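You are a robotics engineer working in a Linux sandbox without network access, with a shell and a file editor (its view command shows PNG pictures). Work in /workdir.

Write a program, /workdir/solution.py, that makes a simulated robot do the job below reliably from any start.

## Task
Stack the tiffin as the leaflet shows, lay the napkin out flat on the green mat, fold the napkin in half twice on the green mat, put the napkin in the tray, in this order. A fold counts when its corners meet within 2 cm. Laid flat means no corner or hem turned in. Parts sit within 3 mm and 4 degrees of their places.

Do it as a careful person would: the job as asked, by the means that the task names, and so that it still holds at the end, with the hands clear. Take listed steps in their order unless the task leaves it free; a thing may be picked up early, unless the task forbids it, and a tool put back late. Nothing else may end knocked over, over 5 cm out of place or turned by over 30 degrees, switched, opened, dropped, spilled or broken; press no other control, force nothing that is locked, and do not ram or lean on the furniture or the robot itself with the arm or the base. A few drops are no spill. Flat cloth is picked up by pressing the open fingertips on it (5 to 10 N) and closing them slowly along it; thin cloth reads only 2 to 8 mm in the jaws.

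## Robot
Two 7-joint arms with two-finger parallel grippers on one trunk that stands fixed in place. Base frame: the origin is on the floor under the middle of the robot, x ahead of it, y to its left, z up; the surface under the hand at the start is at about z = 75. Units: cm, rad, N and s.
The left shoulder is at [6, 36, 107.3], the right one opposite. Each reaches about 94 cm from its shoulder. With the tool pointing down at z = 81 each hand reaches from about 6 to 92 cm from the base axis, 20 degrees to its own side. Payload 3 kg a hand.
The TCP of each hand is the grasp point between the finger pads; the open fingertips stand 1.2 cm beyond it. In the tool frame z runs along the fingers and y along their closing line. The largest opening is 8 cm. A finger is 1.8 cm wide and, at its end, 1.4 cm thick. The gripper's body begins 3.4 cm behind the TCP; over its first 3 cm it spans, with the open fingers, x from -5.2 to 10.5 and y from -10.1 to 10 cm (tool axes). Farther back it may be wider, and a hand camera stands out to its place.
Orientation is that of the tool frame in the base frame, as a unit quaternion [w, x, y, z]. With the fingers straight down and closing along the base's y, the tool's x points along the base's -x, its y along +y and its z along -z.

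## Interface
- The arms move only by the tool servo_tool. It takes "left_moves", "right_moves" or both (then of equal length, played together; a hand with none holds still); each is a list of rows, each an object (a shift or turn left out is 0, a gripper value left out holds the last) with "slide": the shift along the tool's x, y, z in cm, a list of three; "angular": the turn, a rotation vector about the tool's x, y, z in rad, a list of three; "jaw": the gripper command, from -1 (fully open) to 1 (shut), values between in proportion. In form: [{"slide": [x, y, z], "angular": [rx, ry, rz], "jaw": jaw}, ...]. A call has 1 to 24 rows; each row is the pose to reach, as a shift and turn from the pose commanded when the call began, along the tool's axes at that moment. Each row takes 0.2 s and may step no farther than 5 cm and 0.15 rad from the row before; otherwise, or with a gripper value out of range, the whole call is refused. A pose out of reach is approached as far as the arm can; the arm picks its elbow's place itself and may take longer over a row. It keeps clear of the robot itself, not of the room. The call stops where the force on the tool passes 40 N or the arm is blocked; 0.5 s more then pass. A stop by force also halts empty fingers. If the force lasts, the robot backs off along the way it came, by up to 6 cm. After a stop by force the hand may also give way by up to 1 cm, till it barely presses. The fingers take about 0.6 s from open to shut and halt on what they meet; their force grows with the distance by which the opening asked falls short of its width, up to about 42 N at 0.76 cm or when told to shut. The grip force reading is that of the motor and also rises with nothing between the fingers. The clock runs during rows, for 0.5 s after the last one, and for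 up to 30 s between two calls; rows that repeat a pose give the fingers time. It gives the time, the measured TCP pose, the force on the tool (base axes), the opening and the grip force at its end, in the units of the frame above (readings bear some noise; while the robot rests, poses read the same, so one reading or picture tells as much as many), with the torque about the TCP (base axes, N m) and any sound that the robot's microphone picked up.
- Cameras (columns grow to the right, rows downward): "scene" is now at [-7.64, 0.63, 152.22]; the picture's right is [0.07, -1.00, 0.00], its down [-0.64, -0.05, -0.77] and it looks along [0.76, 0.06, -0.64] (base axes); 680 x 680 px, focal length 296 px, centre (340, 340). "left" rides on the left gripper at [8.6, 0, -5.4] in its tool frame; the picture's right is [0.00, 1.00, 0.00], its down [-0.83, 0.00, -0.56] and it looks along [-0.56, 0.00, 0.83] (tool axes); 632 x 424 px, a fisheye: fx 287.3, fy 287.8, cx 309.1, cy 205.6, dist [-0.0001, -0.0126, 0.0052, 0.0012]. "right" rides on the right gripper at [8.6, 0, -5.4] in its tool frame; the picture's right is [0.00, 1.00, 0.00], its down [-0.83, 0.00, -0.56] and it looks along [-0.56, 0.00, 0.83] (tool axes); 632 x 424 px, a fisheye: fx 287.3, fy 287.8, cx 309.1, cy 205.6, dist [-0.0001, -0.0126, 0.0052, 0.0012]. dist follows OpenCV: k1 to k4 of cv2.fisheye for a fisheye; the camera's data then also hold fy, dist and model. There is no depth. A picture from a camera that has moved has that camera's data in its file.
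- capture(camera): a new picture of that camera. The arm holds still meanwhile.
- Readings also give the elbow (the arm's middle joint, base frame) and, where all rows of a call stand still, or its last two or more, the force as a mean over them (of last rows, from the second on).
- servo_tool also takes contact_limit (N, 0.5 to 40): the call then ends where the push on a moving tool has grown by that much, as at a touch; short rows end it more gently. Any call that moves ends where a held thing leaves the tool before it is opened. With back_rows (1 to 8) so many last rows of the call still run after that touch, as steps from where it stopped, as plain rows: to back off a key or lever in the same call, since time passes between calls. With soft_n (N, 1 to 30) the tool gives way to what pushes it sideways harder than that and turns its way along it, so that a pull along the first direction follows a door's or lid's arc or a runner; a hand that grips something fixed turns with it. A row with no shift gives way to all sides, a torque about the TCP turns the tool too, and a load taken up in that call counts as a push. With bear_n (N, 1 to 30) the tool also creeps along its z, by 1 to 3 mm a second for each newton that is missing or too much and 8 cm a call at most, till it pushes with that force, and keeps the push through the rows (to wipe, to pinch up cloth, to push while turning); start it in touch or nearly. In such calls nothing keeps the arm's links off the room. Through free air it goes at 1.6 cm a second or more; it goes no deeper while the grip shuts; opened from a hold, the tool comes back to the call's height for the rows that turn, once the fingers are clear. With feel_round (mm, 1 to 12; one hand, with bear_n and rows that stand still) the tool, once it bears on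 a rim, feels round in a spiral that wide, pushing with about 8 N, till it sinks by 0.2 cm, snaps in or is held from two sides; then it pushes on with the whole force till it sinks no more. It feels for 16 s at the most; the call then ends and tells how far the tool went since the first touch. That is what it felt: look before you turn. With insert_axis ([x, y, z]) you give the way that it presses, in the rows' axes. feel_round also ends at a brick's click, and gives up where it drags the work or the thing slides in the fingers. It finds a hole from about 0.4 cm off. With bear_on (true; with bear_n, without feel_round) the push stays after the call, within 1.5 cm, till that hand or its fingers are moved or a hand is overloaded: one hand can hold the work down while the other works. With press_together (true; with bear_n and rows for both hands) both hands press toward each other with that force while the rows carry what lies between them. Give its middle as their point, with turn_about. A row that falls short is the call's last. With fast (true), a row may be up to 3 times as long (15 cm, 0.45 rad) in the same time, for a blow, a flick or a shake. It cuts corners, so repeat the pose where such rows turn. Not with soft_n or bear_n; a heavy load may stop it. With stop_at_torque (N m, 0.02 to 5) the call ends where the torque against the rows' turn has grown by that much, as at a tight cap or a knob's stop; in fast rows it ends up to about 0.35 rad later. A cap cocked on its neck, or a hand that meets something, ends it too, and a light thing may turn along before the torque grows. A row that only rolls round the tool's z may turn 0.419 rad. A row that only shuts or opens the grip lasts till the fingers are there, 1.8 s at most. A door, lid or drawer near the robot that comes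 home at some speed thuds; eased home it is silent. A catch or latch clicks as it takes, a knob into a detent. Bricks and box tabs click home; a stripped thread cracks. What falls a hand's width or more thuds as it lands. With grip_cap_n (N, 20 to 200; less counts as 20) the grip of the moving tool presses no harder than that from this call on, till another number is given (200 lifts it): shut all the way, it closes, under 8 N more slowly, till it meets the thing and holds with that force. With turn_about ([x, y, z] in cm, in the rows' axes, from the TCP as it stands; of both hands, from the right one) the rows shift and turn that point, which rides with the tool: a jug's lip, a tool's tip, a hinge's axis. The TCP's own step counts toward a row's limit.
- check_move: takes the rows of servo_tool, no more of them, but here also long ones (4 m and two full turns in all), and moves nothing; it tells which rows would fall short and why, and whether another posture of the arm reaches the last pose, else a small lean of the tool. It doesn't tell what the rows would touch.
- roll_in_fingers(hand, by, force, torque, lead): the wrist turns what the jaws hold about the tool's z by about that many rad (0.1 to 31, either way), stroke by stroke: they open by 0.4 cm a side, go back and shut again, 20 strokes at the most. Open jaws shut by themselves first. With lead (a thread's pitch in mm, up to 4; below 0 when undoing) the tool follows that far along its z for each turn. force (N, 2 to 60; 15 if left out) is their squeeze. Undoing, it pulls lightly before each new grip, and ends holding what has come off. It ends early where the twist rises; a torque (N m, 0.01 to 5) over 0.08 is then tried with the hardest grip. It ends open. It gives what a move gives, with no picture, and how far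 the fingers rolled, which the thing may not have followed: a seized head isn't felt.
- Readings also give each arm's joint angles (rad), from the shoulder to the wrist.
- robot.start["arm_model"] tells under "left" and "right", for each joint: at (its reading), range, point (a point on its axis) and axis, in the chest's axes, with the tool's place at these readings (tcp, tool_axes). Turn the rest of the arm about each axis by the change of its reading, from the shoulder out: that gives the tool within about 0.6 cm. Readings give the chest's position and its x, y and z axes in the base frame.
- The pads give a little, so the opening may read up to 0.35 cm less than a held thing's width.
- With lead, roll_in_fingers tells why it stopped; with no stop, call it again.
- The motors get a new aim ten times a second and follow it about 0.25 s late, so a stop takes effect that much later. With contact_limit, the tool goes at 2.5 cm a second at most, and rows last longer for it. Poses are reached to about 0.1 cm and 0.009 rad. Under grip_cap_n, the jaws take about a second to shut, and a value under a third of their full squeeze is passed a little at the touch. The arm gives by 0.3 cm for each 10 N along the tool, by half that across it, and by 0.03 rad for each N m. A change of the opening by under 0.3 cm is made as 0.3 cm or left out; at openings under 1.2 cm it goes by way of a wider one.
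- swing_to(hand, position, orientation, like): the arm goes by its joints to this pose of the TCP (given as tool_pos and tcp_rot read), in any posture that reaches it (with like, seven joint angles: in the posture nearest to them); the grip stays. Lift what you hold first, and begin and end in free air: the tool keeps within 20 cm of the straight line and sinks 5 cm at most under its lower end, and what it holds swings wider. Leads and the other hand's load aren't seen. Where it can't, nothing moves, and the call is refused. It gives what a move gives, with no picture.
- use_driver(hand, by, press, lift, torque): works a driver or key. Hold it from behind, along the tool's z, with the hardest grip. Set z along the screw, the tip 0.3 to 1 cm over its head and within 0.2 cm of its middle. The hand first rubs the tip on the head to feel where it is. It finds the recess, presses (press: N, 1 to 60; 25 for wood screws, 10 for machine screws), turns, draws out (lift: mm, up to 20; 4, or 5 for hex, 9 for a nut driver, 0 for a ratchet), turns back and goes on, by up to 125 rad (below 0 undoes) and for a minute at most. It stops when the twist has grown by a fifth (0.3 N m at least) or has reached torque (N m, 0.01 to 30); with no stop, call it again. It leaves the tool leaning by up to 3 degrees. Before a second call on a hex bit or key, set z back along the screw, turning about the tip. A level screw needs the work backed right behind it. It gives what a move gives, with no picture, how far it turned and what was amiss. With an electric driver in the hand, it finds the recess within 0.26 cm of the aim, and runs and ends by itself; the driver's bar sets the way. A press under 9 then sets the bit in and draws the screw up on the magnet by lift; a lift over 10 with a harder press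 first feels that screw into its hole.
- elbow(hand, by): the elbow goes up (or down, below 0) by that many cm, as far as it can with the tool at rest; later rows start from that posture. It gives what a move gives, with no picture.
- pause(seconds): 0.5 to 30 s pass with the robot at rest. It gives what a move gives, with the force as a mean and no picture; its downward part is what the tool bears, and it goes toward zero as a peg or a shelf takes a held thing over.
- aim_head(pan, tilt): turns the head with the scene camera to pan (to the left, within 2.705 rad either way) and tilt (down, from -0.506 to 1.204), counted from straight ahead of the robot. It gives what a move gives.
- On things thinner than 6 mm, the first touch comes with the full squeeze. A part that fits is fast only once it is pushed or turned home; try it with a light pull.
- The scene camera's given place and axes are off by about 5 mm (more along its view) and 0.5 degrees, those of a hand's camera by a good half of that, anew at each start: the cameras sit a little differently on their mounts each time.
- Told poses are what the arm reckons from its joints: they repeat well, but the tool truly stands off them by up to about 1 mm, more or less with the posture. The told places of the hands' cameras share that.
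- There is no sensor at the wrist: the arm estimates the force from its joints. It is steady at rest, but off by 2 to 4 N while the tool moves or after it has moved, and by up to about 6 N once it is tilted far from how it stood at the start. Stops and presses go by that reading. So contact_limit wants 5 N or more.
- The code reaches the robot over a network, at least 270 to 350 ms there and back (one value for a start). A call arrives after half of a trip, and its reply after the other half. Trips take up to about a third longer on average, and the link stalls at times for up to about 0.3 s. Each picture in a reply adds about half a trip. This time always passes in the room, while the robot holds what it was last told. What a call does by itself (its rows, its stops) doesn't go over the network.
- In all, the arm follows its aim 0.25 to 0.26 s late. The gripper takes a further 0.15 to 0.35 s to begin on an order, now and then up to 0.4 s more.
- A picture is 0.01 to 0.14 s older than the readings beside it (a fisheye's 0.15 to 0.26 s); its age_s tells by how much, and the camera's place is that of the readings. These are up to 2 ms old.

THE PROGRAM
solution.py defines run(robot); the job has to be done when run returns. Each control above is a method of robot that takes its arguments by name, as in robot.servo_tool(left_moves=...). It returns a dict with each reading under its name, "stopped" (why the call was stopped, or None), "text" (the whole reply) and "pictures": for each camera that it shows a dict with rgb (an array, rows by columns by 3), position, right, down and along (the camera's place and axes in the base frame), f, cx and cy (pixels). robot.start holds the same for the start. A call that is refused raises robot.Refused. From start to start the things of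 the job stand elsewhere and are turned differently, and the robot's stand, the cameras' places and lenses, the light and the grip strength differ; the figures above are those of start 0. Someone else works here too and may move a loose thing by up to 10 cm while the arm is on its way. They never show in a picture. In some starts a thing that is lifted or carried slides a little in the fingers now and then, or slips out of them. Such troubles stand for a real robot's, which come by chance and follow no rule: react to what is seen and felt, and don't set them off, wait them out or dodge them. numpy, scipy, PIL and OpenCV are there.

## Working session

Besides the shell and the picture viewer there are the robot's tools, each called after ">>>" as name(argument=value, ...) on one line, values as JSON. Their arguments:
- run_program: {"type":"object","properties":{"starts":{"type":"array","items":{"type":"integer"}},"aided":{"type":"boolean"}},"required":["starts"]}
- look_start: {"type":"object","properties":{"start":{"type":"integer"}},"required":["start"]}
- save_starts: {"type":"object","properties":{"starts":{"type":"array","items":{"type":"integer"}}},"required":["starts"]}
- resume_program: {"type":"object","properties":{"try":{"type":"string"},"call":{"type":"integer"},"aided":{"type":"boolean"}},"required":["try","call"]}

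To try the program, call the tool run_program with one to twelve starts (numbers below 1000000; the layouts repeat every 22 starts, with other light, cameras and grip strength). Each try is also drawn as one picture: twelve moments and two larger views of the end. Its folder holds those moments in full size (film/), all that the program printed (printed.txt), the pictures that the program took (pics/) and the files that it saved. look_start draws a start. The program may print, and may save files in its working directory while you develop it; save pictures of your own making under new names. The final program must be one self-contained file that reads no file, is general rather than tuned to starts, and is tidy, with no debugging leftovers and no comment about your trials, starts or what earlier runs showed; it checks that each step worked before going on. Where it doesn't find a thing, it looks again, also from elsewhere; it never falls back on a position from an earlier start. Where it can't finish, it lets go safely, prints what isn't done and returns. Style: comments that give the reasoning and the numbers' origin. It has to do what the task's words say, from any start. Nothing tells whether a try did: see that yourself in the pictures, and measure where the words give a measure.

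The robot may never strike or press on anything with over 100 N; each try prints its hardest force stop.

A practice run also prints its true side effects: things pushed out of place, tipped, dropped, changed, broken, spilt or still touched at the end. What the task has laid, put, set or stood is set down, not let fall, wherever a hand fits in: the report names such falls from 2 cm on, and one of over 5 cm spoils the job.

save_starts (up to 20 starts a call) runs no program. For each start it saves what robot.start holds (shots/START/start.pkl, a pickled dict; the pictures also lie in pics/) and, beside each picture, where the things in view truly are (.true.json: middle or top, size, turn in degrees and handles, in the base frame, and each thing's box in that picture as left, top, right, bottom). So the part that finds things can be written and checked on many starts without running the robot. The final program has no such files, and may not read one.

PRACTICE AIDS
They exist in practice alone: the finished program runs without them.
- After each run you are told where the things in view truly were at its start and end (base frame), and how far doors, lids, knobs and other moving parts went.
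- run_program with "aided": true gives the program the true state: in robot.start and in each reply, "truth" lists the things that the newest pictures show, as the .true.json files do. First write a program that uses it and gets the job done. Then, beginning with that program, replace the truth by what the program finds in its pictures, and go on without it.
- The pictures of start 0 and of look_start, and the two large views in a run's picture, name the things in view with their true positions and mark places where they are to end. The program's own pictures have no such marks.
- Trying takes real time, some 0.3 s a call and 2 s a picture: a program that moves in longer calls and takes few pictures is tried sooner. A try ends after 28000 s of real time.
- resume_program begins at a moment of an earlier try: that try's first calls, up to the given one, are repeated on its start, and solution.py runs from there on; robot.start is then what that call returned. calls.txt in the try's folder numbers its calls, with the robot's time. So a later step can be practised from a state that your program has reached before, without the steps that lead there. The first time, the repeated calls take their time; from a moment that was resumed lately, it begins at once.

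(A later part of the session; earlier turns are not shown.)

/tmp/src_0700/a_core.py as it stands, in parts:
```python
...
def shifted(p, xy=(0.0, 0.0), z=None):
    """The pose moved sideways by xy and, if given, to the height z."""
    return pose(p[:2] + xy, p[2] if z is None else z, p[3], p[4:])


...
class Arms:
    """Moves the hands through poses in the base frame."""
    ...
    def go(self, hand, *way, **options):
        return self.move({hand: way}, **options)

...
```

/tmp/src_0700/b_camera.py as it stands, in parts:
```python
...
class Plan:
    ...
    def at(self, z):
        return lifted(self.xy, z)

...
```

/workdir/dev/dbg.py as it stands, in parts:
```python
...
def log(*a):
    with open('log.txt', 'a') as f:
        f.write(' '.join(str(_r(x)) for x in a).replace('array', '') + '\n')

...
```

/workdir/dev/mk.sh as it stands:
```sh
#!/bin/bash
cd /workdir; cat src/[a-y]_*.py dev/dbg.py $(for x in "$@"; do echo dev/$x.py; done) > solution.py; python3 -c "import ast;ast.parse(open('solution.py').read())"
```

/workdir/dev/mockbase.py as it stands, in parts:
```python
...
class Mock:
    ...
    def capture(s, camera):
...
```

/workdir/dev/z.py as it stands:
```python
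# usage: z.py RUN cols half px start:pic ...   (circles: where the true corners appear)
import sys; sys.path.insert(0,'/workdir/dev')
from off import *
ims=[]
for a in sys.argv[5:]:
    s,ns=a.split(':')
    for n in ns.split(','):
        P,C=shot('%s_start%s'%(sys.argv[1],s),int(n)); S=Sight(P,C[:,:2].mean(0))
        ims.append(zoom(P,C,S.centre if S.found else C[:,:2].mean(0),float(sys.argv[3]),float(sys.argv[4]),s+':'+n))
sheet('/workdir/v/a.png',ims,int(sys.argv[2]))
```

>>> run_program(starts=[60,61,62,63,64,65,66,67,68,69,70,72], aided=true)

```text
start 60: the program ran to its end; ended at 390 s after 140 calls; force stops 2, the hardest at 40 N; side effects: none; picture: runs/061_start60/film.png
truly, at the start (base frame, cm): rice tin middle [45.0, 51.1, 77.3], turned -113.0 degrees; dal tin middle [71.7, 37.2, 77.3], turned -92.0 degrees; stew tin middle [66.4, 53.2, 77.3], turned -100.0 degrees; tiffin lid middle [80.6, 49.7, 76.7], turned -98.0 degrees; napkin middle [84.3, -23.9, 76.7], its own corners [[83.0, -14.0, 75.3], [88.5, -20.9, 75.1], [91.6, -30.3, 75.1], [76.7, -23.1, 75.1]], 26% lying open; green mat top [66.5, 12.5, 75.2], turned 90.0 degrees; tray top [60.8, -19.5, 75.5], turned -96.0 degrees; tray middle [60.8, -19.5, 76.4], turned -96.0 degrees; tiffin carrier middle [58.7, 37.0, 82.0], turned -90.0 degrees
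truly, at the end (base frame, cm): rice tin middle [45.0, 51.1, 77.3], turned -113.0 degrees; dal tin middle [71.7, 37.2, 77.3], turned -92.0 degrees; stew tin middle [66.4, 53.2, 77.3], turned -100.0 degrees; tiffin lid middle [80.6, 49.7, 76.7], turned -98.0 degrees; napkin middle [63.8, 12.6, 75.4], its own corners [[74.5, -1.5, 75.8], [70.7, 24.5, 75.4], [52.4, 27.3, 76.9], [49.8, 0.3, 75.1]], 87% lying open; green mat top [66.5, 12.5, 75.2], turned 90.0 degrees; tray top [60.8, -19.5, 75.5], turned -96.0 degrees; tiffin carrier middle [58.7, 37.0, 82.0], turned -90.0 degrees; tiffin leaflet middle [93.7, 14.5, 88.3], turned -90.0 degrees; tray middle [60.8, -19.5, 76.4], turned -96.0 degrees

start 61: the program ran to its end; ended at 341 s after 128 calls; force stops 0; side effects: none; picture: runs/061_start61/film.png
truly, at the start (base frame, cm): rice tin middle [57.0, 41.2, 77.3], turned -71.0 degrees; dal tin middle [71.0, 27.0, 77.3], turned -91.0 degrees; stew tin middle [70.7, 43.8, 77.3], turned -99.0 degrees; tiffin lid middle [85.6, 34.8, 76.7], turned -59.0 degrees; napkin middle [84.3, -33.9, 76.7], its own corners [[83.0, -24.0, 75.3], [88.5, -30.8, 75.1], [91.6, -40.3, 75.1], [76.8, -33.1, 75.1]], 26% lying open; green mat top [66.5, 2.5, 75.2], turned 90.0 degrees; tray top [54.1, -32.7, 75.5], turned -98.0 degrees; tiffin carrier middle [58.7, 27.0, 82.0], turned -90.0 degrees; tray middle [54.1, -32.7, 76.4], turned -98.0 degrees; spice scoop middle [59.0, 58.0, 75.5], turned -20.0 degrees; tiffin leaflet middle [92.3, 3.7, 88.3], turned -90.0 degrees
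truly, at the end (base frame, cm): rice tin middle [57.0, 41.2, 77.3], turned -71.0 degrees; dal tin middle [71.0, 27.0, 77.3], turned -91.0 degrees; stew tin middle [70.7, 43.8, 77.3], turned -99.0 degrees; tiffin lid middle [85.6, 34.8, 76.7], turned -59.0 degrees; napkin middle [74.7, 0.1, 76.0], its own corners [[76.4, 14.1, 76.7], [79.8, -11.7, 75.3], [80.5, -9.2, 76.3], [73.2, 12.4, 76.1]], 34% lying open; green mat top [66.5, 2.5, 75.2], turned 90.0 degrees; tray top [54.1, -32.7, 75.5], turned -98.0 degrees; tiffin leaflet middle [92.3, 3.7, 88.3], turned -90.0 degrees; salt cup middle [58.0, 66.5, 77.0], turned -90.0 degrees; spice scoop middle [59.0, 58.0, 75.5], turned -20.0 degrees; tiffin carrier middle [58.7, 27.0, 82.0], turned -90.0 degrees; turmeric cup middle [58.0, 75.5, 77.0], turned -90.0 degrees; tray middle [54.1, -32.7, 76.4], turned -98.0 degrees

start 62: the program ran to its end; ended at 337 s after 125 calls; force stops 2, the hardest at 40 N; side effects: none; picture: runs/061_start62/film.png
truly, at the start (base frame, cm): rice tin middle [49.7, 53.4, 77.3], turned -84.0 degrees; dal tin middle [71.8, 38.1, 77.3], turned -92.0 degrees; stew tin middle [69.8, 51.9, 77.3], turned -65.0 degrees; tiffin lid middle [85.3, 47.4, 76.7], turned -109.0 degrees; napkin middle [84.3, -23.9, 76.7], its own corners [[83.0, -14.0, 75.3], [88.5, -20.8, 75.1], [91.6, -30.3, 75.1], [76.8, -23.1, 75.1]], 26% lying open; green mat top [66.5, 12.5, 75.2], turned 90.0 degrees; tray top [61.6, -19.5, 75.5], turned -79.0 degrees; tray middle [61.6, -19.5, 76.4], turned -79.0 degrees; salt cup middle [58.0, 76.5, 77.0], turned -90.0 degrees; spice scoop middle [59.0, 68.0, 75.5], turned -20.0 degrees; turmeric cup middle [58.0, 85.5, 77.0], turned -90.0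 degrees
truly, at the end (base frame, cm): rice tin middle [49.7, 53.4, 77.3], turned -84.0 degrees; dal tin middle [71.8, 38.1, 77.3], turned -92.0 degrees; stew tin middle [69.8, 51.9, 77.3], turned -65.0 degrees; tiffin lid middle [85.3, 47.4, 76.7], turned -109.0 degrees; napkin middle [63.9, 11.3, 75.4], its own corners [[51.9, -2.8, 75.3], [50.2, 22.9, 75.0], [76.0, 25.7, 75.8], [77.7, -0.4, 76.4]], 95% lying open; green mat top [66.5, 12.5, 75.2], turned 90.0 degrees; tray top [61.6, -19.5, 75.5], turned -79.0 degrees; tiffin leaflet middle [92.9, 14.1, 88.3], turned -91.0 degrees; tiffin carrier middle [58.7, 37.0, 82.0], turned -90.0 degrees; tray middle [61.6, -19.5, 76.4], turned -79.0 degrees

start 63: the program ran to its end; ended at 303 s after 112 calls; force stops 0; side effects: none; picture: runs/061_start63/film.png
truly, at the start (base frame, cm): rice tin middle [54.1, 61.7, 77.3], turned -89.0 degrees; dal tin middle [72.6, 47.0, 77.3], turned -90.0 degrees; stew tin middle [66.7, 62.5, 77.3], turned -98.0 degrees; tiffin lid middle [79.9, 61.8, 76.7], turned -96.0 degrees; napkin middle [84.3, -13.9, 76.7], its own corners [[83.0, -4.0, 75.3], [88.5, -10.9, 75.1], [91.6, -20.3, 75.1], [76.7, -13.1, 75.1]], 26% lying open; green mat top [66.5, 22.5, 75.2], turned 90.0 degrees; tray top [54.8, -12.6, 75.5], turned -121.0 degrees; tiffin carrier middle [58.7, 47.0, 82.0], turned -90.0 degrees; tray middle [54.8, -12.6, 76.4], turned -121.0 degrees
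truly, at the end (base frame, cm): rice tin middle [54.1, 61.7, 77.3], turned -89.0 degrees; dal tin middle [72.6, 47.0, 77.3], turned -90.0 degrees; stew tin middle [66.7, 62.5, 77.3], turned -98.0 degrees; tiffin lid middle [79.9, 61.8, 76.7], turned -96.0 degrees; napkin middle [58.6, 24.5, 77.1], its own corners [[53.0, 15.6, 77.5], [60.4, 25.8, 75.7], [60.2, 25.8, 75.3], [64.0, 28.1, 78.1]], 18% lying open; green mat top [66.5, 22.5, 75.2], turned 90.0 degrees; tray top [54.8, -12.6, 75.5], turned -121.0 degrees; tiffin carrier middle [58.7, 47.0, 82.0], turned -90.0 degrees; tiffin leaflet middle [93.1, 24.2, 88.3], turned -88.0 degrees; tray middle [54.8, -12.6, 76.4], turned -121.0 degrees

start 64: the program ran to its end; ended at 309 s after 112 calls; force stops 0; side effects: none; picture: runs/061_start64/film.png
truly, at the start (base frame, cm): rice tin middle [55.5, 53.0, 77.3], turned -81.0 degrees; dal tin middle [71.6, 37.5, 77.3], turned -81.0 degrees; stew tin middle [67.5, 53.1, 77.3], turned -89.0 degrees; tiffin lid middle [80.7, 50.7, 76.7], turned -109.0 degrees; napkin middle [84.3, -23.9, 76.7], its own corners [[83.0, -14.0, 75.3], [88.5, -20.9, 75.1], [91.6, -30.3, 75.1], [76.7, -23.1, 75.1]], 26% lying open; green mat top [66.5, 12.5, 75.2], turned 90.0 degrees; tray top [53.6, -18.1, 75.5], turned -93.0 degrees; tiffin carrier middle [58.7, 37.0, 82.0], turned -90.0 degrees; tray middle [53.6, -18.1, 76.4], turned -93.0 degrees
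truly, at the end (base frame, cm): rice tin middle [55.5, 53.0, 77.3], turned -81.0 degrees; dal tin middle [71.6, 37.5, 77.3], turned -81.0 degrees; stew tin middle [67.5, 53.1, 77.3], turned -89.0 degrees; tiffin lid middle [80.7, 50.7, 76.7], turned -109.0 degrees; napkin middle [71.2, 16.6, 75.8], its own corners [[75.2, -1.3, 75.7], [73.1, 22.1, 75.3], [62.6, 29.9, 75.3], [78.2, 21.0, 77.2]], 43% lying open; green mat top [66.5, 12.5, 75.2], turned 90.0 degrees; tray top [53.6, -18.1, 75.5], turned -93.0 degrees; tiffin leaflet middle [93.7, 14.5, 88.3], turned -90.0 degrees; tiffin carrier middle [58.7, 37.0, 82.0], turned -90.0 degrees

start 65: the program ran to its end; ended at 383 s after 137 calls; force stops 0; side effects: none; picture: runs/061_start65/film.png
truly, at the start (base frame, cm): rice tin middle [54.2, 42.7, 77.3], turned -75.0 degrees; dal tin middle [71.7, 27.8, 77.3], turned -84.0 degrees; stew tin middle [68.4, 41.6, 77.3], turned -68.0 degrees; tiffin lid middle [84.0, 33.4, 76.7], turned -91.0 degrees; napkin middle [84.3, -33.9, 76.7], its own corners [[83.0, -24.0, 75.3], [88.5, -30.8, 75.1], [91.6, -40.3, 75.1], [76.8, -33.1, 75.1]], 26% lying open; green mat top [66.5, 2.5, 75.2], turned 90.0 degrees; tray top [58.2, -30.9, 75.5], turned -67.0 degrees; tiffin carrier middle [58.7, 27.0, 82.0], turned -90.0 degrees; tray middle [58.2, -30.9, 76.4], turned -67.0 degrees; tiffin leaflet middle [92.8, 4.8, 88.3], turned -89.0 degrees; spice scoop middle [59.0, 58.0, 75.5], turned -20.0 degrees
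truly, at the end (base frame, cm): rice tin middle [54.2, 42.7, 77.3], turned -75.0 degrees; dal tin middle [71.7, 27.8, 77.3], turned -84.0 degrees; stew tin middle [68.4, 41.6, 77.3], turned -68.0 degrees; tiffin lid middle [84.0, 33.4, 76.7], turned -91.0 degrees; napkin middle [65.7, -0.1, 75.6], its own corners [[71.0, -12.4, 75.6], [73.6, 12.6, 77.3], [52.3, 12.2, 76.2], [55.0, -14.6, 75.3]], 75% lying open; green mat top [66.5, 2.5, 75.2], turned 90.0 degrees; tray top [58.2, -30.9, 75.5], turned -67.0 degrees; tiffin carrier middle [58.7, 27.0, 82.0], turned -90.0 degrees; tiffin leaflet middle [92.8, 4.8, 88.3], turned -89.0 degrees; salt cup middle [58.0, 66.5, 77.0], turned -90.0 degrees; tray middle [58.2, -30.9, 76.4], turned -67.0 degrees; spice scoop middle [59.0, 58.0, 75.5], turned -20.0 degrees; turmeric cup middle [58.0, 75.5, 77.0], turned -90.0 degrees

start 66: the program ran to its end; ended at 374 s after 134 calls; force stops 0; side effects: none; picture: runs/061_start66/film.png
truly, at the start (base frame, cm): rice tin middle [54.9, 39.4, 77.3], turned -90.0 degrees; dal tin middle [72.2, 27.0, 77.3], turned -91.0 degrees; stew tin middle [66.4, 43.2, 77.3], turned -89.0 degrees; tiffin lid middle [85.0, 38.6, 76.7], turned -87.0 degrees; napkin middle [84.3, -33.9, 76.7], its own corners [[83.0, -24.0, 75.3], [88.5, -30.8, 75.1], [91.6, -40.3, 75.1], [76.8, -33.1, 75.1]], 26% lying open; green mat top [66.5, 2.5, 75.2], turned 90.0 degrees; tray top [56.5, -30.0, 75.5], turned -106.0 degrees; tray middle [56.5, -30.0, 76.4], turned -106.0 degrees; tiffin carrier middle [58.7, 27.0, 82.0], turned -90.0 degrees; spice scoop middle [59.0, 58.0, 75.5], turned -20.0 degrees; salt cup middle [58.0, 66.5, 77.0], turned -90.0 degrees
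truly, at the end (base frame, cm): rice tin middle [54.9, 39.4, 77.3], turned -90.0 degrees; dal tin middle [72.2, 27.0, 77.3], turned -91.0 degrees; stew tin middle [66.4, 43.2, 77.3], turned -89.0 degrees; tiffin lid middle [85.0, 38.6, 76.7], turned -87.0 degrees; napkin middle [63.6, 1.4, 75.6], its own corners [[50.5, -12.4, 75.7], [51.4, 13.8, 75.3], [76.6, 11.4, 75.9], [76.7, -9.6, 76.6]], 81% lying open; green mat top [66.5, 2.5, 75.2], turned 90.0 degrees; tray top [56.5, -30.0, 75.5], turned -106.0 degrees; tiffin leaflet middle [93.7, 4.5, 88.3], turned -90.0 degrees; tiffin carrier middle [58.7, 27.0, 82.0], turned -90.0 degrees; salt cup middle [58.0, 66.5, 77.0], turned -90.0 degrees; tray middle [56.5, -30.0, 76.4], turned -106.0 degrees; spice scoop middle [59.0, 58.0, 75.5], turned -20.0 degrees; turmeric cup middle [58.0, 75.5, 77.0], turned -90.0 degrees

start 67: the program ran to its end; ended at 324 s after 118 calls; force stops 0; side effects: none; picture: runs/061_start67/film.png
truly, at the start (base frame, cm): rice tin middle [45.2, 27.4, 77.3], turned -92.0 degrees; dal tin middle [71.8, 16.8, 77.3], turned -92.0 degrees; stew tin middle [69.9, 31.5, 77.3], turned -76.0 degrees; tiffin lid middle [84.2, 28.3, 76.7], turned -78.0 degrees; napkin middle [84.4, -43.9, 76.7], its own corners [[83.0, -34.0, 75.3], [88.5, -40.8, 75.1], [91.6, -50.3, 75.1], [76.8, -43.1, 75.1]], 26% lying open; green mat top [66.6, -7.5, 75.2], turned 90.0 degrees; tray top [60.5, -39.4, 75.5], turned -93.0 degrees; tiffin carrier middle [58.7, 17.0, 82.0], turned -90.0 degrees; tray middle [60.5, -39.4, 76.4], turned -93.0 degrees; spice scoop middle [59.0, 48.0, 75.5], turned -20.0 degrees
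truly, at the end (base frame, cm): rice tin middle [45.2, 27.4, 77.3], turned -92.0 degrees; dal tin middle [71.8, 16.8, 77.3], turned -92.0 degrees; stew tin middle [69.9, 31.5, 77.3], turned -76.0 degrees; tiffin lid middle [84.2, 28.3, 76.7], turned -78.0 degrees; napkin middle [65.8, -6.5, 75.5], its own corners [[71.3, 5.4, 75.9], [55.7, 8.8, 75.3], [51.5, -17.2, 76.4], [76.6, -19.0, 75.7]], 81% lying open; green mat top [66.6, -7.5, 75.2], turned 90.0 degrees; tray top [60.5, -39.4, 75.5], turned -93.0 degrees; tiffin leaflet middle [93.7, -5.5, 88.3], turned -90.0 degrees; tiffin carrier middle [58.7, 17.0, 82.0], turned -90.0 degrees; turmeric cup middle [58.0, 65.5, 77.0], turned -90.0 degrees; salt cup middle [58.0, 56.5, 77.0], turned -90.0 degrees; tray middle [60.5, -39.4, 76.4], turned -93.0 degrees; spice scoop middle [59.0, 48.0, 75.5], turned -20.0 degrees

start 68: the program ran to its end; ended at 256 s after 94 calls; force stops 0; side effects: none; picture: runs/061_start68/film.png
truly, at the start (base frame, cm): rice tin middle [56.4, 42.9, 77.3], turned -68.0 degrees; dal tin middle [72.6, 27.0, 77.3], turned -90.0 degrees; stew tin middle [70.8, 41.2, 77.3], turned -95.0 degrees; tiffin lid middle [84.5, 35.0, 76.7], turned -77.0 degrees; napkin middle [84.3, -33.9, 76.7], its own corners [[83.0, -24.0, 75.3], [88.5, -30.9, 75.1], [91.6, -40.3, 75.1], [76.7, -33.1, 75.1]], 26% lying open; green mat top [66.5, 2.5, 75.2], turned 90.0 degrees; tray top [59.3, -30.8, 75.5], turned -108.0 degrees; tiffin carrier middle [58.7, 27.0, 82.0], turned -90.0 degrees; tray middle [59.3, -30.8, 76.4], turned -108.0 degrees; spice scoop middle [59.1, 58.0, 75.5], turned -20.0 degrees
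truly, at the end (base frame, cm): rice tin middle [56.4, 42.9, 77.3], turned -68.0 degrees; dal tin middle [72.6, 27.0, 77.3], turned -90.0 degrees; stew tin middle [70.8, 41.2, 77.3], turned -95.0 degrees; tiffin lid middle [84.5, 35.0, 76.7], turned -77.0 degrees; napkin middle [60.2, 5.3, 76.8], its own corners [[52.1, 2.7, 75.3], [61.8, -0.8, 75.3], [71.8, 9.7, 75.5], [62.5, 1.4, 75.3]], 22% lying open; green mat top [66.5, 2.5, 75.2], turned 90.0 degrees; tray top [59.3, -30.8, 75.5], turned -108.0 degrees; tiffin leaflet middle [93.7, 4.5, 88.3], turned -90.0 degrees; tiffin carrier middle [58.7, 27.0, 82.0], turned -90.0 degrees; salt cup middle [58.1, 66.5, 77.0], turned -90.0 degrees; tray middle [59.3, -30.8, 76.4], turned -108.0 degrees; turmeric cup middle [58.1, 75.5, 77.0], turned -90.0 degrees; spice scoop middle [59.1, 58.0, 75.5], turned -20.0 degrees

start 69: the program ran to its end; ended at 353 s after 127 calls; force stops 0; side effects: none; picture: runs/061_start69/film.png
truly, at the start (base frame, cm): rice tin middle [53.2, 43.3, 77.3], turned -68.0 degrees; dal tin middle [71.3, 28.1, 77.3], turned -91.0 degrees; stew tin middle [69.2, 44.3, 77.3], turned -98.0 degrees; tiffin lid middle [86.0, 34.3, 76.7], turned -83.0 degrees; napkin middle [84.3, -33.9, 76.7], its own corners [[83.0, -24.0, 75.3], [88.5, -30.8, 75.1], [91.6, -40.3, 75.1], [76.8, -33.1, 75.1]], 26% lying open; green mat top [66.5, 2.5, 75.2], turned 90.0 degrees; tray top [59.9, -28.2, 75.5], turned -92.0 degrees; tray middle [59.9, -28.2, 76.4], turned -92.0 degrees; tiffin carrier middle [58.7, 27.0, 82.0], turned -90.0 degrees
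truly, at the end (base frame, cm): rice tin middle [53.2, 43.3, 77.3], turned -68.0 degrees; dal tin middle [71.3, 28.1, 77.3], turned -91.0 degrees; stew tin middle [69.2, 44.3, 77.3], turned -98.0 degrees; tiffin lid middle [86.0, 34.3, 76.7], turned -83.0 degrees; napkin middle [63.9, -0.2, 75.4], its own corners [[76.1, -15.0, 75.7], [78.4, 12.2, 75.4], [51.1, 14.1, 75.3], [49.7, -11.0, 75.6]], 94% lying open; green mat top [66.5, 2.5, 75.2], turned 90.0 degrees; tray top [59.9, -28.2, 75.5], turned -92.0 degrees; tiffin leaflet middle [93.7, 4.5, 88.3], turned -90.0 degrees; tiffin carrier middle [58.7, 27.0, 82.0], turned -90.0 degrees; tray middle [59.9, -28.2, 76.4], turned -92.0 degrees; salt cup middle [58.0, 66.5, 77.0], turned -90.0 degrees; spice scoop middle [59.0, 58.0, 75.5], turned -20.0 degrees; turmeric cup middle [58.0, 75.5, 77.0], turned -90.0 degrees

start 70: the program ran to its end; ended at 368 s after 137 calls; force stops 0; side effects: none; picture: runs/061_start70/film.png
truly, at the start (base frame, cm): rice tin middle [56.5, 44.5, 77.3], turned -115.0 degrees; dal tin middle [72.5, 27.0, 77.3], turned -90.0 degrees; stew tin middle [70.0, 43.8, 77.3], turned -79.0 degrees; tiffin lid middle [85.9, 33.6, 76.7], turned -106.0 degrees; napkin middle [84.3, -33.9, 76.7], its own corners [[83.0, -24.0, 75.3], [88.5, -30.8, 75.1], [91.6, -40.3, 75.1], [76.8, -33.1, 75.1]], 26% lying open; green mat top [66.5, 2.5, 75.2], turned 90.0 degrees; tray top [54.6, -29.9, 75.5], turned -96.0 degrees; tiffin carrier middle [58.7, 27.0, 82.0], turned -90.0 degrees; tray middle [54.6, -29.9, 76.4], turned -96.0 degrees
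truly, at the end (base frame, cm): rice tin middle [56.5, 44.5, 77.3], turned -115.0 degrees; dal tin middle [72.5, 27.0, 77.3], turned -90.0 degrees; stew tin middle [70.0, 43.8, 77.3], turned -79.0 degrees; tiffin lid middle [85.9, 33.6, 76.7], turned -106.0 degrees; napkin middle [64.0, 1.2, 75.5], its own corners [[50.6, -11.5, 75.4], [51.4, 13.4, 75.3], [77.8, 14.0, 76.0], [75.5, -12.3, 76.6]], 89% lying open; green mat top [66.5, 2.5, 75.2], turned 90.0 degrees; tray top [54.6, -29.9, 75.5], turned -96.0 degrees; tiffin leaflet middle [92.6, 3.3, 88.3], turned -91.0 degrees; tiffin carrier middle [58.7, 27.0, 82.0], turned -90.0 degrees; salt cup middle [58.0, 66.5, 77.0], turned -90.0 degrees; tray middle [54.6, -29.9, 76.4], turned -96.0 degrees; spice scoop middle [59.0, 58.0, 75.5], turned -20.0 degrees; turmeric cup middle [58.0, 75.5, 77.0], turned -90.0 degrees

start 72: the program ran to its end; ended at 385 s after 141 calls; force stops 1, the hardest at 40 N; side effects: none; picture: runs/061_start72/film.png
truly, at the start (base frame, cm): rice tin middle [54.4, 50.8, 77.3], turned -113.0 degrees; dal tin middle [72.5, 37.0, 77.3], turned -90.0 degrees; stew tin middle [68.7, 54.4, 77.3], turned -95.0 degrees; tiffin lid middle [86.0, 46.8, 76.7], turned -118.0 degrees; napkin middle [84.3, -23.9, 76.7], its own corners [[83.0, -14.0, 75.3], [88.5, -20.8, 75.1], [91.6, -30.3, 75.1], [76.8, -23.1, 75.1]], 26% lying open; green mat top [66.5, 12.5, 75.2], turned 90.0 degrees; tray top [58.6, -17.7, 75.5], turned -87.0 degrees; tiffin carrier middle [58.7, 37.0, 82.0], turned -90.0 degrees; tray middle [58.6, -17.7, 76.4], turned -87.0 degrees; spice scoop middle [59.0, 68.0, 75.5], turned -20.0 degrees
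truly, at the end (base frame, cm): rice tin middle [54.4, 50.8, 77.3], turned -113.0 degrees; dal tin middle [72.5, 37.0, 77.3], turned -90.0 degrees; stew tin middle [68.7, 54.4, 77.3], turned -95.0 degrees; tiffin lid middle [86.0, 46.8, 76.7], turned -118.0 degrees; napkin middle [65.9, 10.0, 75.9], its own corners [[60.8, -2.5, 75.7], [60.8, 22.6, 75.5], [61.3, 23.3, 75.5], [64.6, -3.9, 75.2]], 35% lying open; green mat top [66.5, 12.5, 75.2], turned 90.0 degrees; tray top [58.6, -17.7, 75.5], turned -87.0 degrees; tiffin leaflet middle [92.9, 15.8, 88.3], turned -88.0 degrees; tiffin carrier middle [58.7, 37.0, 82.0], turned -90.0 degrees; tray middle [58.6, -17.7, 76.4], turned -87.0 degrees
```

```bash
cd /workdir; cat dev/brief.py; python3 dev/brief.py 061 60 61 62 63 64 65 66 67 68 69 70 72 | cut -c1-900
```

```text
import sys,re
run=sys.argv[1]
for s in sys.argv[2:]:
    print('==',s); last=None; after=''
    for l in open(f'/workdir/runs/{run}_start{s}/log.txt'):
        l=re.sub(r'(\d\.\d)\d+(?=[ \],)])',lambda m:m[0] if 'open' in l or 'square' in l else m[1],l); l=re.sub(r' +',' ',l).strip()
        if l.startswith(('mat','tips','tip ','second','tight','. gather True','. lay True','draw_home','pic1 ')): continue
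        if l.startswith('after'): after=l[6:]; continue
        if l.startswith('stroke'): print('  s',l.split()[1],l.split()[2],end=';'); continue
        m=re.match(r'pic(\d+) \w t(\d+) (.*?) open ([\d.]+) top ([\d.]+).*max ([\d.]+)',l)
        if m:
            if float(m[4])<0.55 and 'FLAT' not in globals().get('seen','') : 
                if m[4]!='0.26': print('  ',m[4],end=';')
                continue
            if m[3]!=last: print('  p%s t%s %s | %s top %s%s %s'%(m[1],m[2],m[3],m[4],m[5],' max '+m[6] if float(m[6])<12 else '',after))
            last=m[3]; after=''; continue
        if l.startswith('FLAT'): seen='FLAT'
        print(l.replace('(the readings are from after the stop)','').replace('out of reach, approached as far as the arm can','OOR')[:150])
    seen=''
== 60
VARIANT 6.0 6.8 6.2
> open_up
   0.41;   0.48;  p14 t196 51.6,-2.5,0.1 56.3,22.8,0.1 78.0,23.9,0.8 78.4,-0.6,1.1 | 0.79 top 2.1 
> draw_home
  p15 t257 55.8,-1.4,0.1 48.6,23.2,-0.1 75.7,27.9,0.1 77.4,0.9,1.3 | 0.85 top 2.7 
> draw_home
!! 276.8 ['stopped in row 5 (left hand): the force on the tool passed its limit at 40 N ; the commanded pose is now the measured one']
!! 281.1 ['the right forearm leant on something, up to 5 N', 'stopped in row 10 (left hand): the force on the tool passed its limit at 40 N ; the comm
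  p17 t328 49.1,-1.4,0.5 51.6,24.6,0.1 76.3,25.0,0.1 76.0,-1.8,1.3 | 0.91 top 2.6 
> turn_over
turn_over 0 {'left': ([51.4 , 22.3]), 'right': ([49.1, 0.4])} 7.4 (2.9 2.1)
  p18 t389 74.5,-1.5,0.6 70.7,24.5,0.2 52.4,27.3,1.7 49.8,0.3,-0.1 | 0.87 top 1.7 
GIVEUP time
== 61
VARIANT 4.8 6.8 6.2
> open_up
   0.25;   0.45;. lay False (0.2 0.0)
> open_up
   0.29;   0.25;   0.34;   0.34;GIVEUP time
== 62
VARIANT 6.0 3.5 6.2
> open_up
   0.37;   0.43;  p14 t197 52.9,-3.3,0.1 56.3,21.1,0.1 79.4,22.0,0.8 78.8,-0.7,1.2 | 0.73 top 2.7 
> draw_home
drag {'left': ([56.5, 20.7]), 'right': ([52.9 , -2.8])} [-5.4 2.0]
  p15 t218 52.9,-3.3,0.1 51.1,22.7,0.1 76.9,21.1,0.3 78.7,-0.6,1.3 | 0.83 top 3.4 
!! 233.2 ['stopped in row 7 (left hand): the force on the tool passed its limit at 40 N ; the commanded pose is now the measured one']
!! 237.5 ['stopped in row 7 (left hand): the force on the tool passed its limit at 40 N ; the commanded pose is now the measured one']
  p16 t282 51.8,-2.8,0.1 51.2,23.4,0.1 75.9,25.9,0.8 77.9,-0.6,1.3 | 0.95 top 1.3 
square 696.05 0.94 0.2 [1.38 0.61 0.64 1.27] 21.23
  s 0 1.3;  s 43 1.2;  p17 t335 51.9,-2.8,0.1 50.2,22.9,-0.2 76.0,25.7,0.6 77.7,-0.4,1.2 | 0.95 top 1.2 
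GIVEUP time
== 63
VARIANT 4.8 3.5 6.2
> open_up
   0.32;   0.46;!! 140.3 ['right hand OOR: row 5 (row 5: the arm would meet the other arm; short by 0.3 cm and 0.0 rad)']
!! 164.9 ['left hand OOR: row 9 (row 9: the arm would meet the other arm; short by 0.5 cm and 0.0 rad)']
. lay False (0.1 0.1)
   0.21;> open_up
   0.27;!! 265.5 ['left hand OOR: row 8 (row 8: the arm would meet the other arm; short by 0.4 cm and 0.0 rad)']
. lay False (0.2 0.2)
   0.18;   0.18;GIVEUP time
== 64
VARIANT 6.0 6.8 4.8
> open_up
   0.4;   0.41;   0.46;> open_up
   0.36;   0.39;   0.43;   0.43;GIVEUP time
== 65
VARIANT 4.8 6.8 4.8
> open_up
   0.32;   0.44;  p14 t188 51.9,-11.8,0.9 60.8,10.2,0.2 76.8,13.7,0.3 74.4,-9.8,0.5 | 0.64 top 2.5 
> draw_home
drag {'left': ([61.1, 9.9]), 'right': ([ 51.9, -11.6])} [-8.5 4.0]
  p15 t211 51.8,-11.8,0.9 52.2,13.7,0.1 74.5,11.6,2.0 74.4,-9.7,0.5 | 0.77 top 2.6 
  p16 t269 56.4,-13.3,0.1 54.1,13.8,0.1 77.5,12.6,0.1 74.1,-12.1,1.8 | 0.81 top 2.7 
> draw_home
  p17 t327 60.4,-11.9,0.1 50.7,13.8,0.1 76.7,14.5,0.1 73.1,-10.8,1.8 | 0.81 top 2.3 
> turn_over
turn_over 0 {'left': ([51.1, 12.2 ]), 'right': ([ 56.5, -10.8])} 9.3 (2.9 2.1)
  p18 t382 71.0,-12.4,0.4 73.6,12.6,2.1 52.3,12.2,1.0 55.0,-14.6,0.1 | 0.75 top 2.1 
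GIVEUP time
== 66
VARIANT 6.0 3.5 4.8
> open_up
   0.42;   0.43;  p14 t203 51.0,-11.3,0.9 57.6,10.2,0.1 76.8,13.4,1.3 76.9,-11.1,1.4 | 0.66 top 2.6 
> draw_home
drag {'left': ([57.8, 10.0]), 'right': ([ 51.1, -11.2])} [-6.8 4.4]
  p15 t226 51.0,-11.5,0.9 51.0,14.2,0.1 75.8,11.1,2.4 76.9,-11.1,1.4 | 0.82 top 2.6 
. gather False (0.0 0.2)
  p16 t268 53.6,-11.7,1.1 51.4,13.8,0.1 75.8,11.1,2.4 76.4,-11.2,1.4 | 0.78 top 2.5 
square 568.66 0.82 0.58 [2.44 2.88 2.24 4.74] 61.5
  s 46 4.7;  s 44 3.2;  s 14 2.8;  s 37 2.0;  s 51 1.3;  p17 t373 50.5,-12.4,0.5 51.4,13.8,0.1 76.6,11.4,0.7 76.7,-9.6,1.4 | 0.81 top 2.1 
GIVEUP time
== 67
VARIANT 4.8 3.5 4.8
> open_up
   0.29;   0.3;   0.3;> open_up
   0.33;   0.35;   0.35;> open_up
   0.36;   0.4;  p20 t299 74.8,4.6,0.8 59.4,3.9,3.2 51.6,-17.4,1.0 77.0,-19.8,0.2 | 0.74 top 3.2 
> draw_home
drag {'left': ([59.4, 4.8]), 'right': ([ 51.9, -17.5])} [-4.0 3.0]
  p21 t321 71.3,5.4,0.7 55.7,8.8,0.1 51.5,-17.2,1.2 76.6,-19.0,0.5 | 0.81 top 1.9 
GIVEUP time
== 68
VARIANT 4.8 3.5 6.2
> open_up
   0.4;   0.4;  p14 t204 52.5,-13.6,0.1 74.8,-12.4,1.2 74.5,14.1,0.5 54.1,13.2,1.0 | 0.83 top 1.7 
> draw_home
!! 221.7 ['stopped in row 4 (left hand): the held thing left the tool; the commanded pose is now the measured one']
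. lay False (0.0 0.2)
   0.22;GIVEUP time
== 69
VARIANT 4.8 6.8 4.8
> open_up
   0.41;   0.29;   0.31;> open_up
   0.38;   0.48;  p17 t294 78.6,-8.9,0.4 76.0,15.6,0.1 50.0,14.7,0.1 52.8,-10.4,0.7 | 0.91 top 1.9 
> draw_home
  p18 t352 76.1,-15.0,0.5 78.4,12.2,0.2 51.1,14.1,0.1 49.7,-11.0,0.4 | 0.94 top 2.1 
GIVEUP time
== 70
VARIANT 6.0 3.5 4.8
> open_up
   0.35;   0.44;  p14 t198 52.1,-10.1,1.8 56.9,10.6,0.1 79.1,14.1,0.2 77.0,-10.5,1.4 | 0.68 top 2.3 
> draw_home
drag {'left': ([57.3, 10.4]), 'right': ([ 51.9, -10.3 ])} [-5.1 4.9]
  p15 t221 52.1,-10.3,1.6 52.3,15.4,0.1 77.7,14.3,0.1 77.0,-10.5,1.4 | 0.84 top 2.9 
  p16 t280 50.4,-12.3,0.4 55.0,13.8,0.0 79.2,13.6,0.8 76.5,-13.2,1.4 | 0.93 top 2.6 
square 682.48 0.91 0.59 [3.44 0.47 0.61 1.56] 38.77
  s 0 3.4;  s 4 2.5;  s 8 1.3;  p17 t327 50.5,-12.1,0.3 51.9,13.2,0.1 78.7,14.0,0.8 76.4,-13.1,1.4 | 0.95 top 1.4 
square 698.17 0.94 0.13 [1.78 0.49 0.6 1.15] 22.28
  s 0 1.7;  s 5 1.2;  p18 t367 50.6,-11.5,0.2 51.4,13.4,0.1 77.8,14.0,0.8 75.5,-12.3,1.4 | 0.89 top 1.6 
GIVEUP time
== 72
VARIANT 6.0 6.8 6.2
> open_up
!! 73.2 ['right hand OOR: row 14 (row 14: the arm is stretched; short by 0.1 cm and 0.0 rad)']
   0.39;   0.45;  p14 t204 52.5,-2.0,0.9 58.1,23.8,0.1 76.5,23.9,1.1 75.8,-2.0,0.9 | 0.74 top 2.2 
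> draw_home
!! 222.2 ['stopped in row 15 (left hand): the force on the tool passed its limit at 40 N ; the commanded pose is now the measured one']
  p15 t269 52.7,-2.8,0.6 50.8,24.5,0.1 78.3,26.0,0.1 77.8,-1.0,1.4 | 0.97 top 1.4 
square 714.6 0.96 0.3 [0.94 0.55 0.63 0.73] 17.78
square 714.6 0.96 0.3 [0.94 0.55 0.63 0.73] 17.78
FLAT 269.3
> fold_across
@ gather
  p16 t294 55.1,-2.8,0.8 53.3,24.7,0.1 76.0,25.8,0.1 75.0,-1.3,1.4 | 0.81 top 2.7 
@ before pull
  p17 t309 63.2,-2.8,1.2 63.4,24.4,0.4 60.8,23.5,0.5 64.2,-3.8,0.1 | 0.51 top 1.4 
@ sweep
  p18 t313 65.2,-3.3,1.3 64.4,24.1,0.4 61.3,23.4,0.4 64.5,-3.9,0.1 | 0.52 top 1.4 
strip [60.8 23.6 63.9 -3.7 76.4 -2.4 76.0 24.1] [27.6 12.5 26.5 15.2] [0.8 0.6 0.3 1.2] 0.89
@ stroke
  p20 t344 65.3,-3.3,1.1 64.1,24.0,0.5 61.3,23.4,0.6 64.6,-3.9,0.1 | 0.42 top 2.8 
crease True
@ stroke
  p21 t359 60.7,-2.5,0.5 64.1,24.0,0.4 61.5,23.4,0.5 64.6,-3.9,0.0 | 0.37 top 2.9 
crease True
@ stroke
  p22 t377 60.8,-2.5,0.5 60.8,22.6,0.3 61.3,23.3,0.3 64.6,-3.9,0.0 | 0.35 top 3.1 
crease True
strip [62.2 23.5 60.6 -2.8 70.1 -3.6 70.9 22.6] [26.4 9.5 26.2 8.7] [0.4 0.5 0.3 0.2] 1.34
> fold_along
fold_along None None
```

```bash
cd /workdir; for s in 61 63 64 67 69; do echo "== $s"; grep -v "^mat\|VARIANT\|pic10\|pic11" runs/061_start$s/log.txt | sed 's/ sides.*//' | cut -c1-170 | head -14; done; cat dev/seq.py
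```

```text
== 61
> open_up
tip right ([ 83.39 -24.06] [-0.78  0.63] 0.77)
   . gather True (8.0 0.2)
  pic12 l t84 45.6,-10.9,2.4 50.5,-1.2,0.2 69.3,-2.4,0.5 56.1,-4.0,2.2 open 0.25 top 5.2
tips 154.62 ((1.99 0.17) (21.24 0.29) (25.8 0.52) (22.92 0.0) (14.63 0.36) (11.11 0.72) (3.02 0.3))
second ([68.86 -2.4 ] [0.95 0.31] 0.52) [66.91 -4.04 76.55  0.36  0.    0.  ] 3.35
   . gather True (0.2 0.2)
tight 23.45 28.55 (0.0 -3.8 0.1) (1.5 2.2 -0.3)
   . lay True (0.2 0.2)
  pic13 r t132 73.7,-10.6,2.2 60.8,-5.0,0.1 76.8,14.6,2.6 56.7,-2.8,0.1 open 0.45 top 3.9
tips 289.02 ((27.89 0.0) (24.49 0.0) (9.05 0.78) (8.85 0.8) (3.65 0.0) (23.75 0.81))
second ([57.01 -2.29] [-0.99  0.13] 0.81) [59.71 -1.83 76.55  0.68  0.    0.  ] 4.5
   . gather True (0.2 0.86)
tight 21.62 22.61 (0.1 1.1 -0.8) (3.3 -0.6 0.9)
== 63
> open_up
tip right ([ 75.05 -13.7 ] [-0.91  0.42] 0.74)
   . gather True (7.99 0.22)
  pic12 l t86 53.3,25.8,2.4 63.0,19.4,0.1 52.1,13.8,0.1 38.1,10.6,2.0 open 0.32 top 4.9
tips 211.77 ((0.38 0.44) (3.82 0.44) (25.27 0.0) (27.64 0.77) (23.5 0.09))
second ([62.61 19.58] [0.96 0.27] 0.77) [60.77 17.78 76.55  0.4   0.    0.  ] 4.5
   . gather True (0.18 0.22)
tight 25.36 29.5 (0.5 -0.8 -0.8) (0.7 -0.3 -1.3)
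   . lay True (0.18 0.22)
  pic13 r t134 54.7,11.7,0.4 76.3,23.7,3.9 60.4,6.7,0.1 72.1,-2.7,1.0 open 0.46 top 4.6
tips 296.97 ((22.99 0.9) (26.52 0.42) (9.48 0.24) (4.72 0.48))
second ([55.06 11.62] [-1.    0.04] 0.9) [57.65 11.84 76.55  0.47  0.    0.  ] 4.5
   !! 140.3 ['right hand out of reach, approached as far as the arm can: row 5 (row 5: the arm would meet the other arm; short by 0.3 cm and 0.0 rad)']
   . gather True (0.18 0.18)
== 64
> open_up
tip right ([ 83.18 -14.14] [-0.79  0.61] 0.8)
   . gather True (8.02 0.23)
  pic12 l t86 38.2,-0.6,2.2 48.5,3.4,0.9 60.9,10.5,0.1 42.6,12.6,-0.1 open 0.4 top 4.9
tips 256.61 ((3.22 0.0) (1.52 0.2) (23.21 0.47) (25.92 0.92) (14.23 0.28))
second ([60.41 10.46] [0.81 0.58] 0.92) [59.3   7.34 76.55  0.47  0.    0.  ] 4.5
   . gather True (0.23 0.23)
tight 23.64 27.88 (0.6 -1.5 -1.6) (0.3 1.3 0.2)
   . lay True (0.23 0.23)
  pic13 r t136 74.1,-1.3,2.4 60.9,1.9,0.1 75.6,24.4,2.2 59.0,9.0,0.1 open 0.41 top 3.4
tips 267.39 ((24.57 0.0) (24.81 0.31) (7.23 0.0) (5.37 0.71) (20.69 0.77))
second ([59.19  9.19] [-0.96  0.28] 0.77) [61.94  9.1  76.74  0.67  0.2   0.15] 4.5
   . gather True (0.23 0.53)
tight 19.5 21.19 (-1.1 -4.0 -2.3) (0.2 1.5 0.3)
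== 67
> open_up
tip right ([ 83.29 -34.46] [-0.81  0.59] 0.76)
   . gather True (7.99 0.23)
  pic12 l t84 51.1,-20.5,3.5 55.1,-12.9,1.1 71.1,-12.3,0.1 57.8,-16.7,0.0 open 0.29 top 5.0
tips 177.04 ((21.45 0.77) (23.31 0.88) (16.73 0.0) (10.12 0.44) (2.52 0.0))
  pic13 r t107 49.5,-18.9,2.0 55.1,-12.8,1.0 71.1,-12.3,0.1 57.8,-16.7,0.0 open 0.3 top 3.0
  pic14 r t110 49.5,-18.9,2.0 55.1,-12.8,1.0 71.1,-12.3,0.1 57.8,-16.7,0.0 open 0.3 top 3.0
> open_up
tip right ([ 45.41 -23.01] [-0.99 -0.14] 0.84)
   . gather True (7.99 0.38)
  pic15 l t140 52.4,-20.3,3.4 56.8,-13.5,0.8 71.5,-13.7,0.1 56.2,-7.4,0.1 open 0.33 top 4.9
tips 222.72 ((1.06 0.41) (20.51 0.83) (22.98 0.89) (15.23 0.25))
  pic16 r t158 49.8,-17.3,2.5 56.8,-13.3,0.6 71.5,-13.7,0.1 56.2,-7.4,0.1 open 0.35 top 3.0
  pic17 r t161 49.8,-17.3,2.5 56.8,-13.3,0.6 71.5,-13.7,0.1 56.2,-7.4,0.1 open 0.35 top 3.0
== 69
> open_up
tip right ([ 74.85 -33.85] [-0.93  0.37] 0.73)
   . gather True (7.99 0.22)
  pic12 l t86 62.4,4.9,0.8 72.6,0.0,0.3 57.3,-6.8,0.1 46.1,-10.5,2.3 open 0.41 top 4.5
tips 288.14 ((1.99 0.0) (9.94 0.2) (23.1 0.4) (27.25 0.12) (29.67 0.88) (23.69 0.84) (2.56 0.43))
second ([62.28  4.63] [0.25 0.97] 0.84) [61.17  2.29 76.55  0.74  0.    0.  ] 4.5
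   . gather True (0.26 0.22)
tight 21.67 22.84 (1.3 -1.6 0.1) (1.5 1.8 0.2)
   . lay True (0.26 0.22)
  pic13 r t134 76.4,14.7,3.0 63.9,15.5,0.1 63.1,6.5,0.4 73.0,-6.8,1.1 open 0.29 top 4.0
tips 191.91 ((13.44 0.69) (23.18 0.0) (0.64 0.36) (5.2 0.58) (12.77 0.0))
  pic14 r t153 75.4,15.2,3.2 63.9,15.5,0.1 63.2,6.5,0.4 73.0,-6.8,0.8 open 0.31 top 3.5
> open_up
tip right ([ 73.98 -11.1 ] [ 0.41 -0.91] 0.43)
import sys; sys.path.insert(0,'/workdir/dev')
from off import *
run=sys.argv[1]; n=int(sys.argv[2]); px=float(sys.argv[3]); skip=int(sys.argv[4]); rows=[]
for r in sys.argv[5:]:
    ims=[]; last=None
    for f,C in list(naps('%s_start%s'%(run,r)).items())[skip:]:
        if C[:,2].max()>8: continue
        P=load(f); S=Sight(P,C[:,:2].mean(0))
        if not S.found or S.area<100: continue
        im=draw_tips(S,P,C,'%s %s'%(r,f[-13:-9]),px=px,half=20)
        if last is not None and np.abs(last-C).max()<0.3: ims.pop()
        ims.append(im); last=C
    ims=ims[:n]; rows+=ims+[ims[0]*0]*(n-len(ims))
sheet('/workdir/v/a.png',rows,int(os.environ.get('COLS',n)))
```

```bash
cd /workdir; rm -f v/a.png; python3 dev/z.py 061 6 20 6.6 60:12 61:12 62:12 63:12 64:12 65:12 66:12 67:12 68:12 69:12 70:12 72:12 60:13 61:13 62:13 63:13 64:13 65:13 66:13 67:13 68:13 69:13 70:13 72:13
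```

```text
(no output)
```

View /workdir/v/a.png

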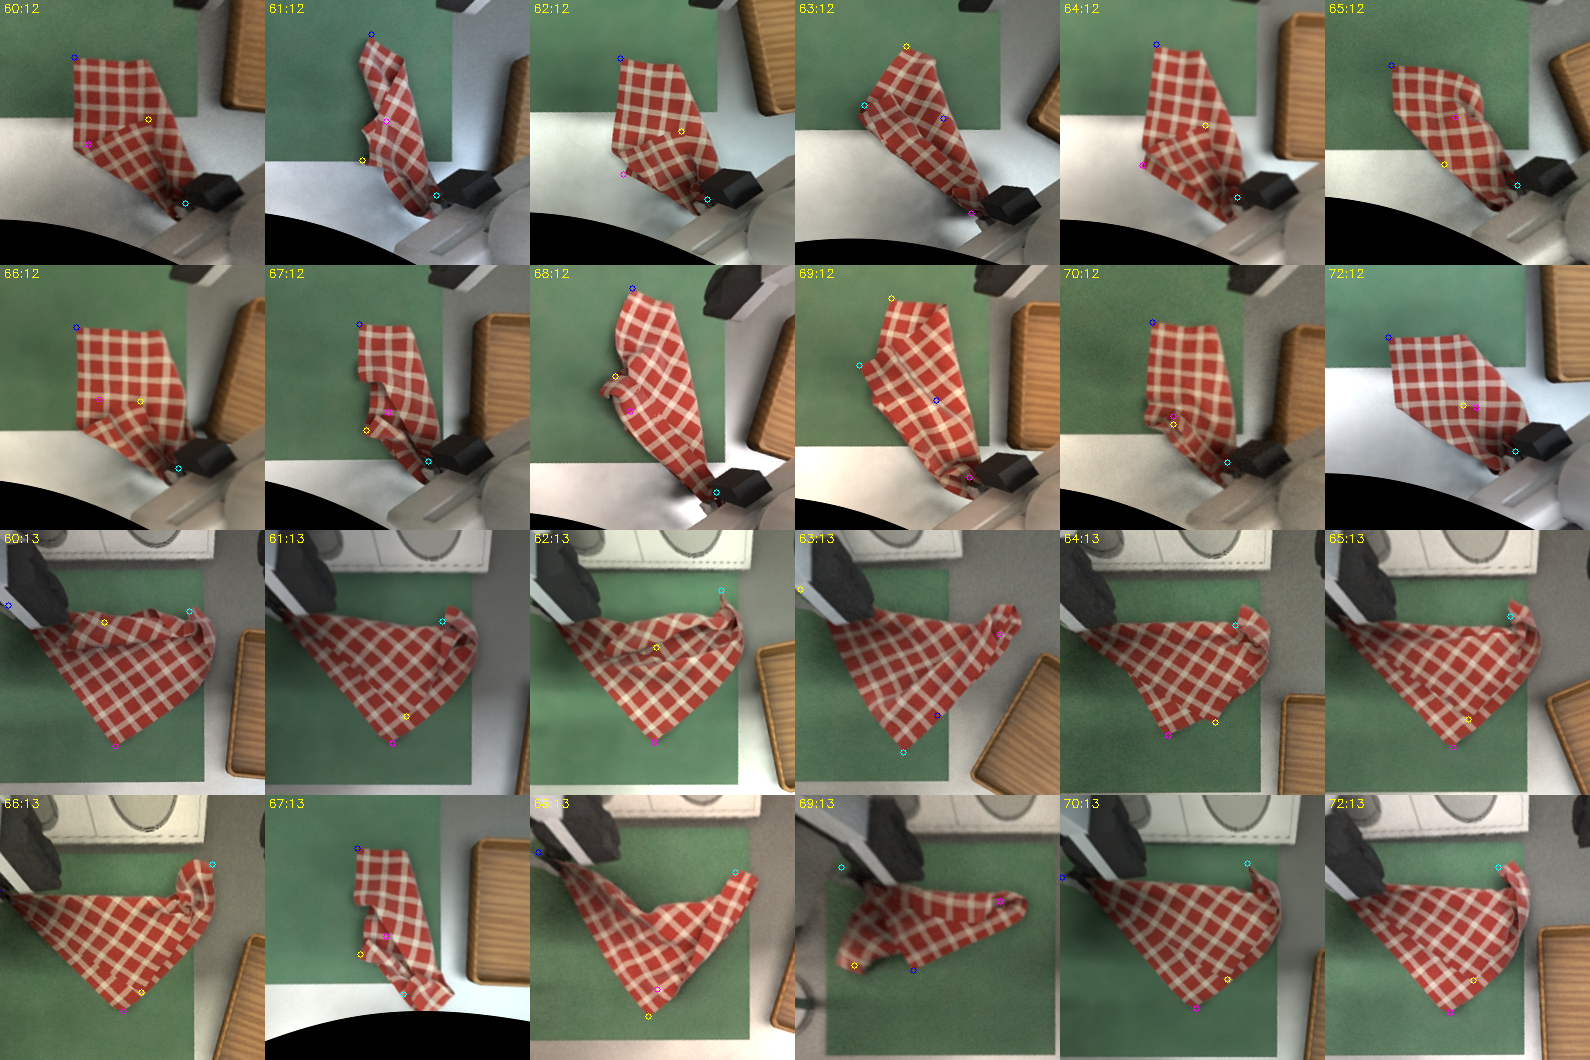

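```bash
cd /workdir; cat > dev/x9.py <<'EOF'
import os, time
def main(robot):
    a = Arms(robot)
    log('cwd', os.getcwd(), os.getpid())
    a.go('right', shifted(a.at['right'], (5, -5)))
    r = robot.capture(camera='right')
    log(r['time_s'], int(r['pictures']['right']['rgb'].astype(np.int64).sum()), r['right_tool_pos'])
EOF
dev/mk.sh x9
```

```text
(no output)
```

>>> run_program(starts=[72,72], aided=true)

```text
start 72: the program ran to its end; ended at 2 s after 2 calls; force stops 0; side effects: none; picture: runs/062_start72/film.png
truly, at the start (base frame, cm): rice tin middle [54.4, 50.8, 77.3], turned -113.0 degrees; dal tin middle [72.5, 37.0, 77.3], turned -90.0 degrees; stew tin middle [68.7, 54.4, 77.3], turned -95.0 degrees; tiffin lid middle [86.0, 46.8, 76.7], turned -118.0 degrees; napkin middle [84.3, -23.9, 76.7], its own corners [[83.0, -14.0, 75.3], [88.5, -20.8, 75.1], [91.6, -30.3, 75.1], [76.8, -23.1, 75.1]], 26% lying open; green mat top [66.5, 12.5, 75.2], turned 90.0 degrees; tray top [58.6, -17.7, 75.5], turned -87.0 degrees; tiffin carrier middle [58.7, 37.0, 82.0], turned -90.0 degrees; tray middle [58.6, -17.7, 76.4], turned -87.0 degrees; spice scoop middle [59.0, 68.0, 75.5], turned -20.0 degrees
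truly, at the end (base frame, cm): rice tin middle [54.4, 50.8, 77.3], turned -113.0 degrees; dal tin middle [72.5, 37.0, 77.3], turned -90.0 degrees; stew tin middle [68.7, 54.4, 77.3], turned -95.0 degrees; tiffin lid middle [86.0, 46.8, 76.7], turned -118.0 degrees; napkin middle [84.3, -23.9, 76.7], its own corners [[83.0, -14.0, 75.3], [88.5, -20.8, 75.1], [91.6, -30.3, 75.1], [76.8, -23.1, 75.1]], 26% lying open; green mat top [66.5, 12.5, 75.2], turned 90.0 degrees; tray top [58.6, -17.7, 75.5], turned -87.0 degrees; tiffin carrier middle [58.7, 37.0, 82.0], turned -90.0 degrees; tray middle [58.6, -17.7, 76.4], turned -87.0 degrees; spice scoop middle [59.0, 68.0, 75.5], turned -20.0 degrees
```

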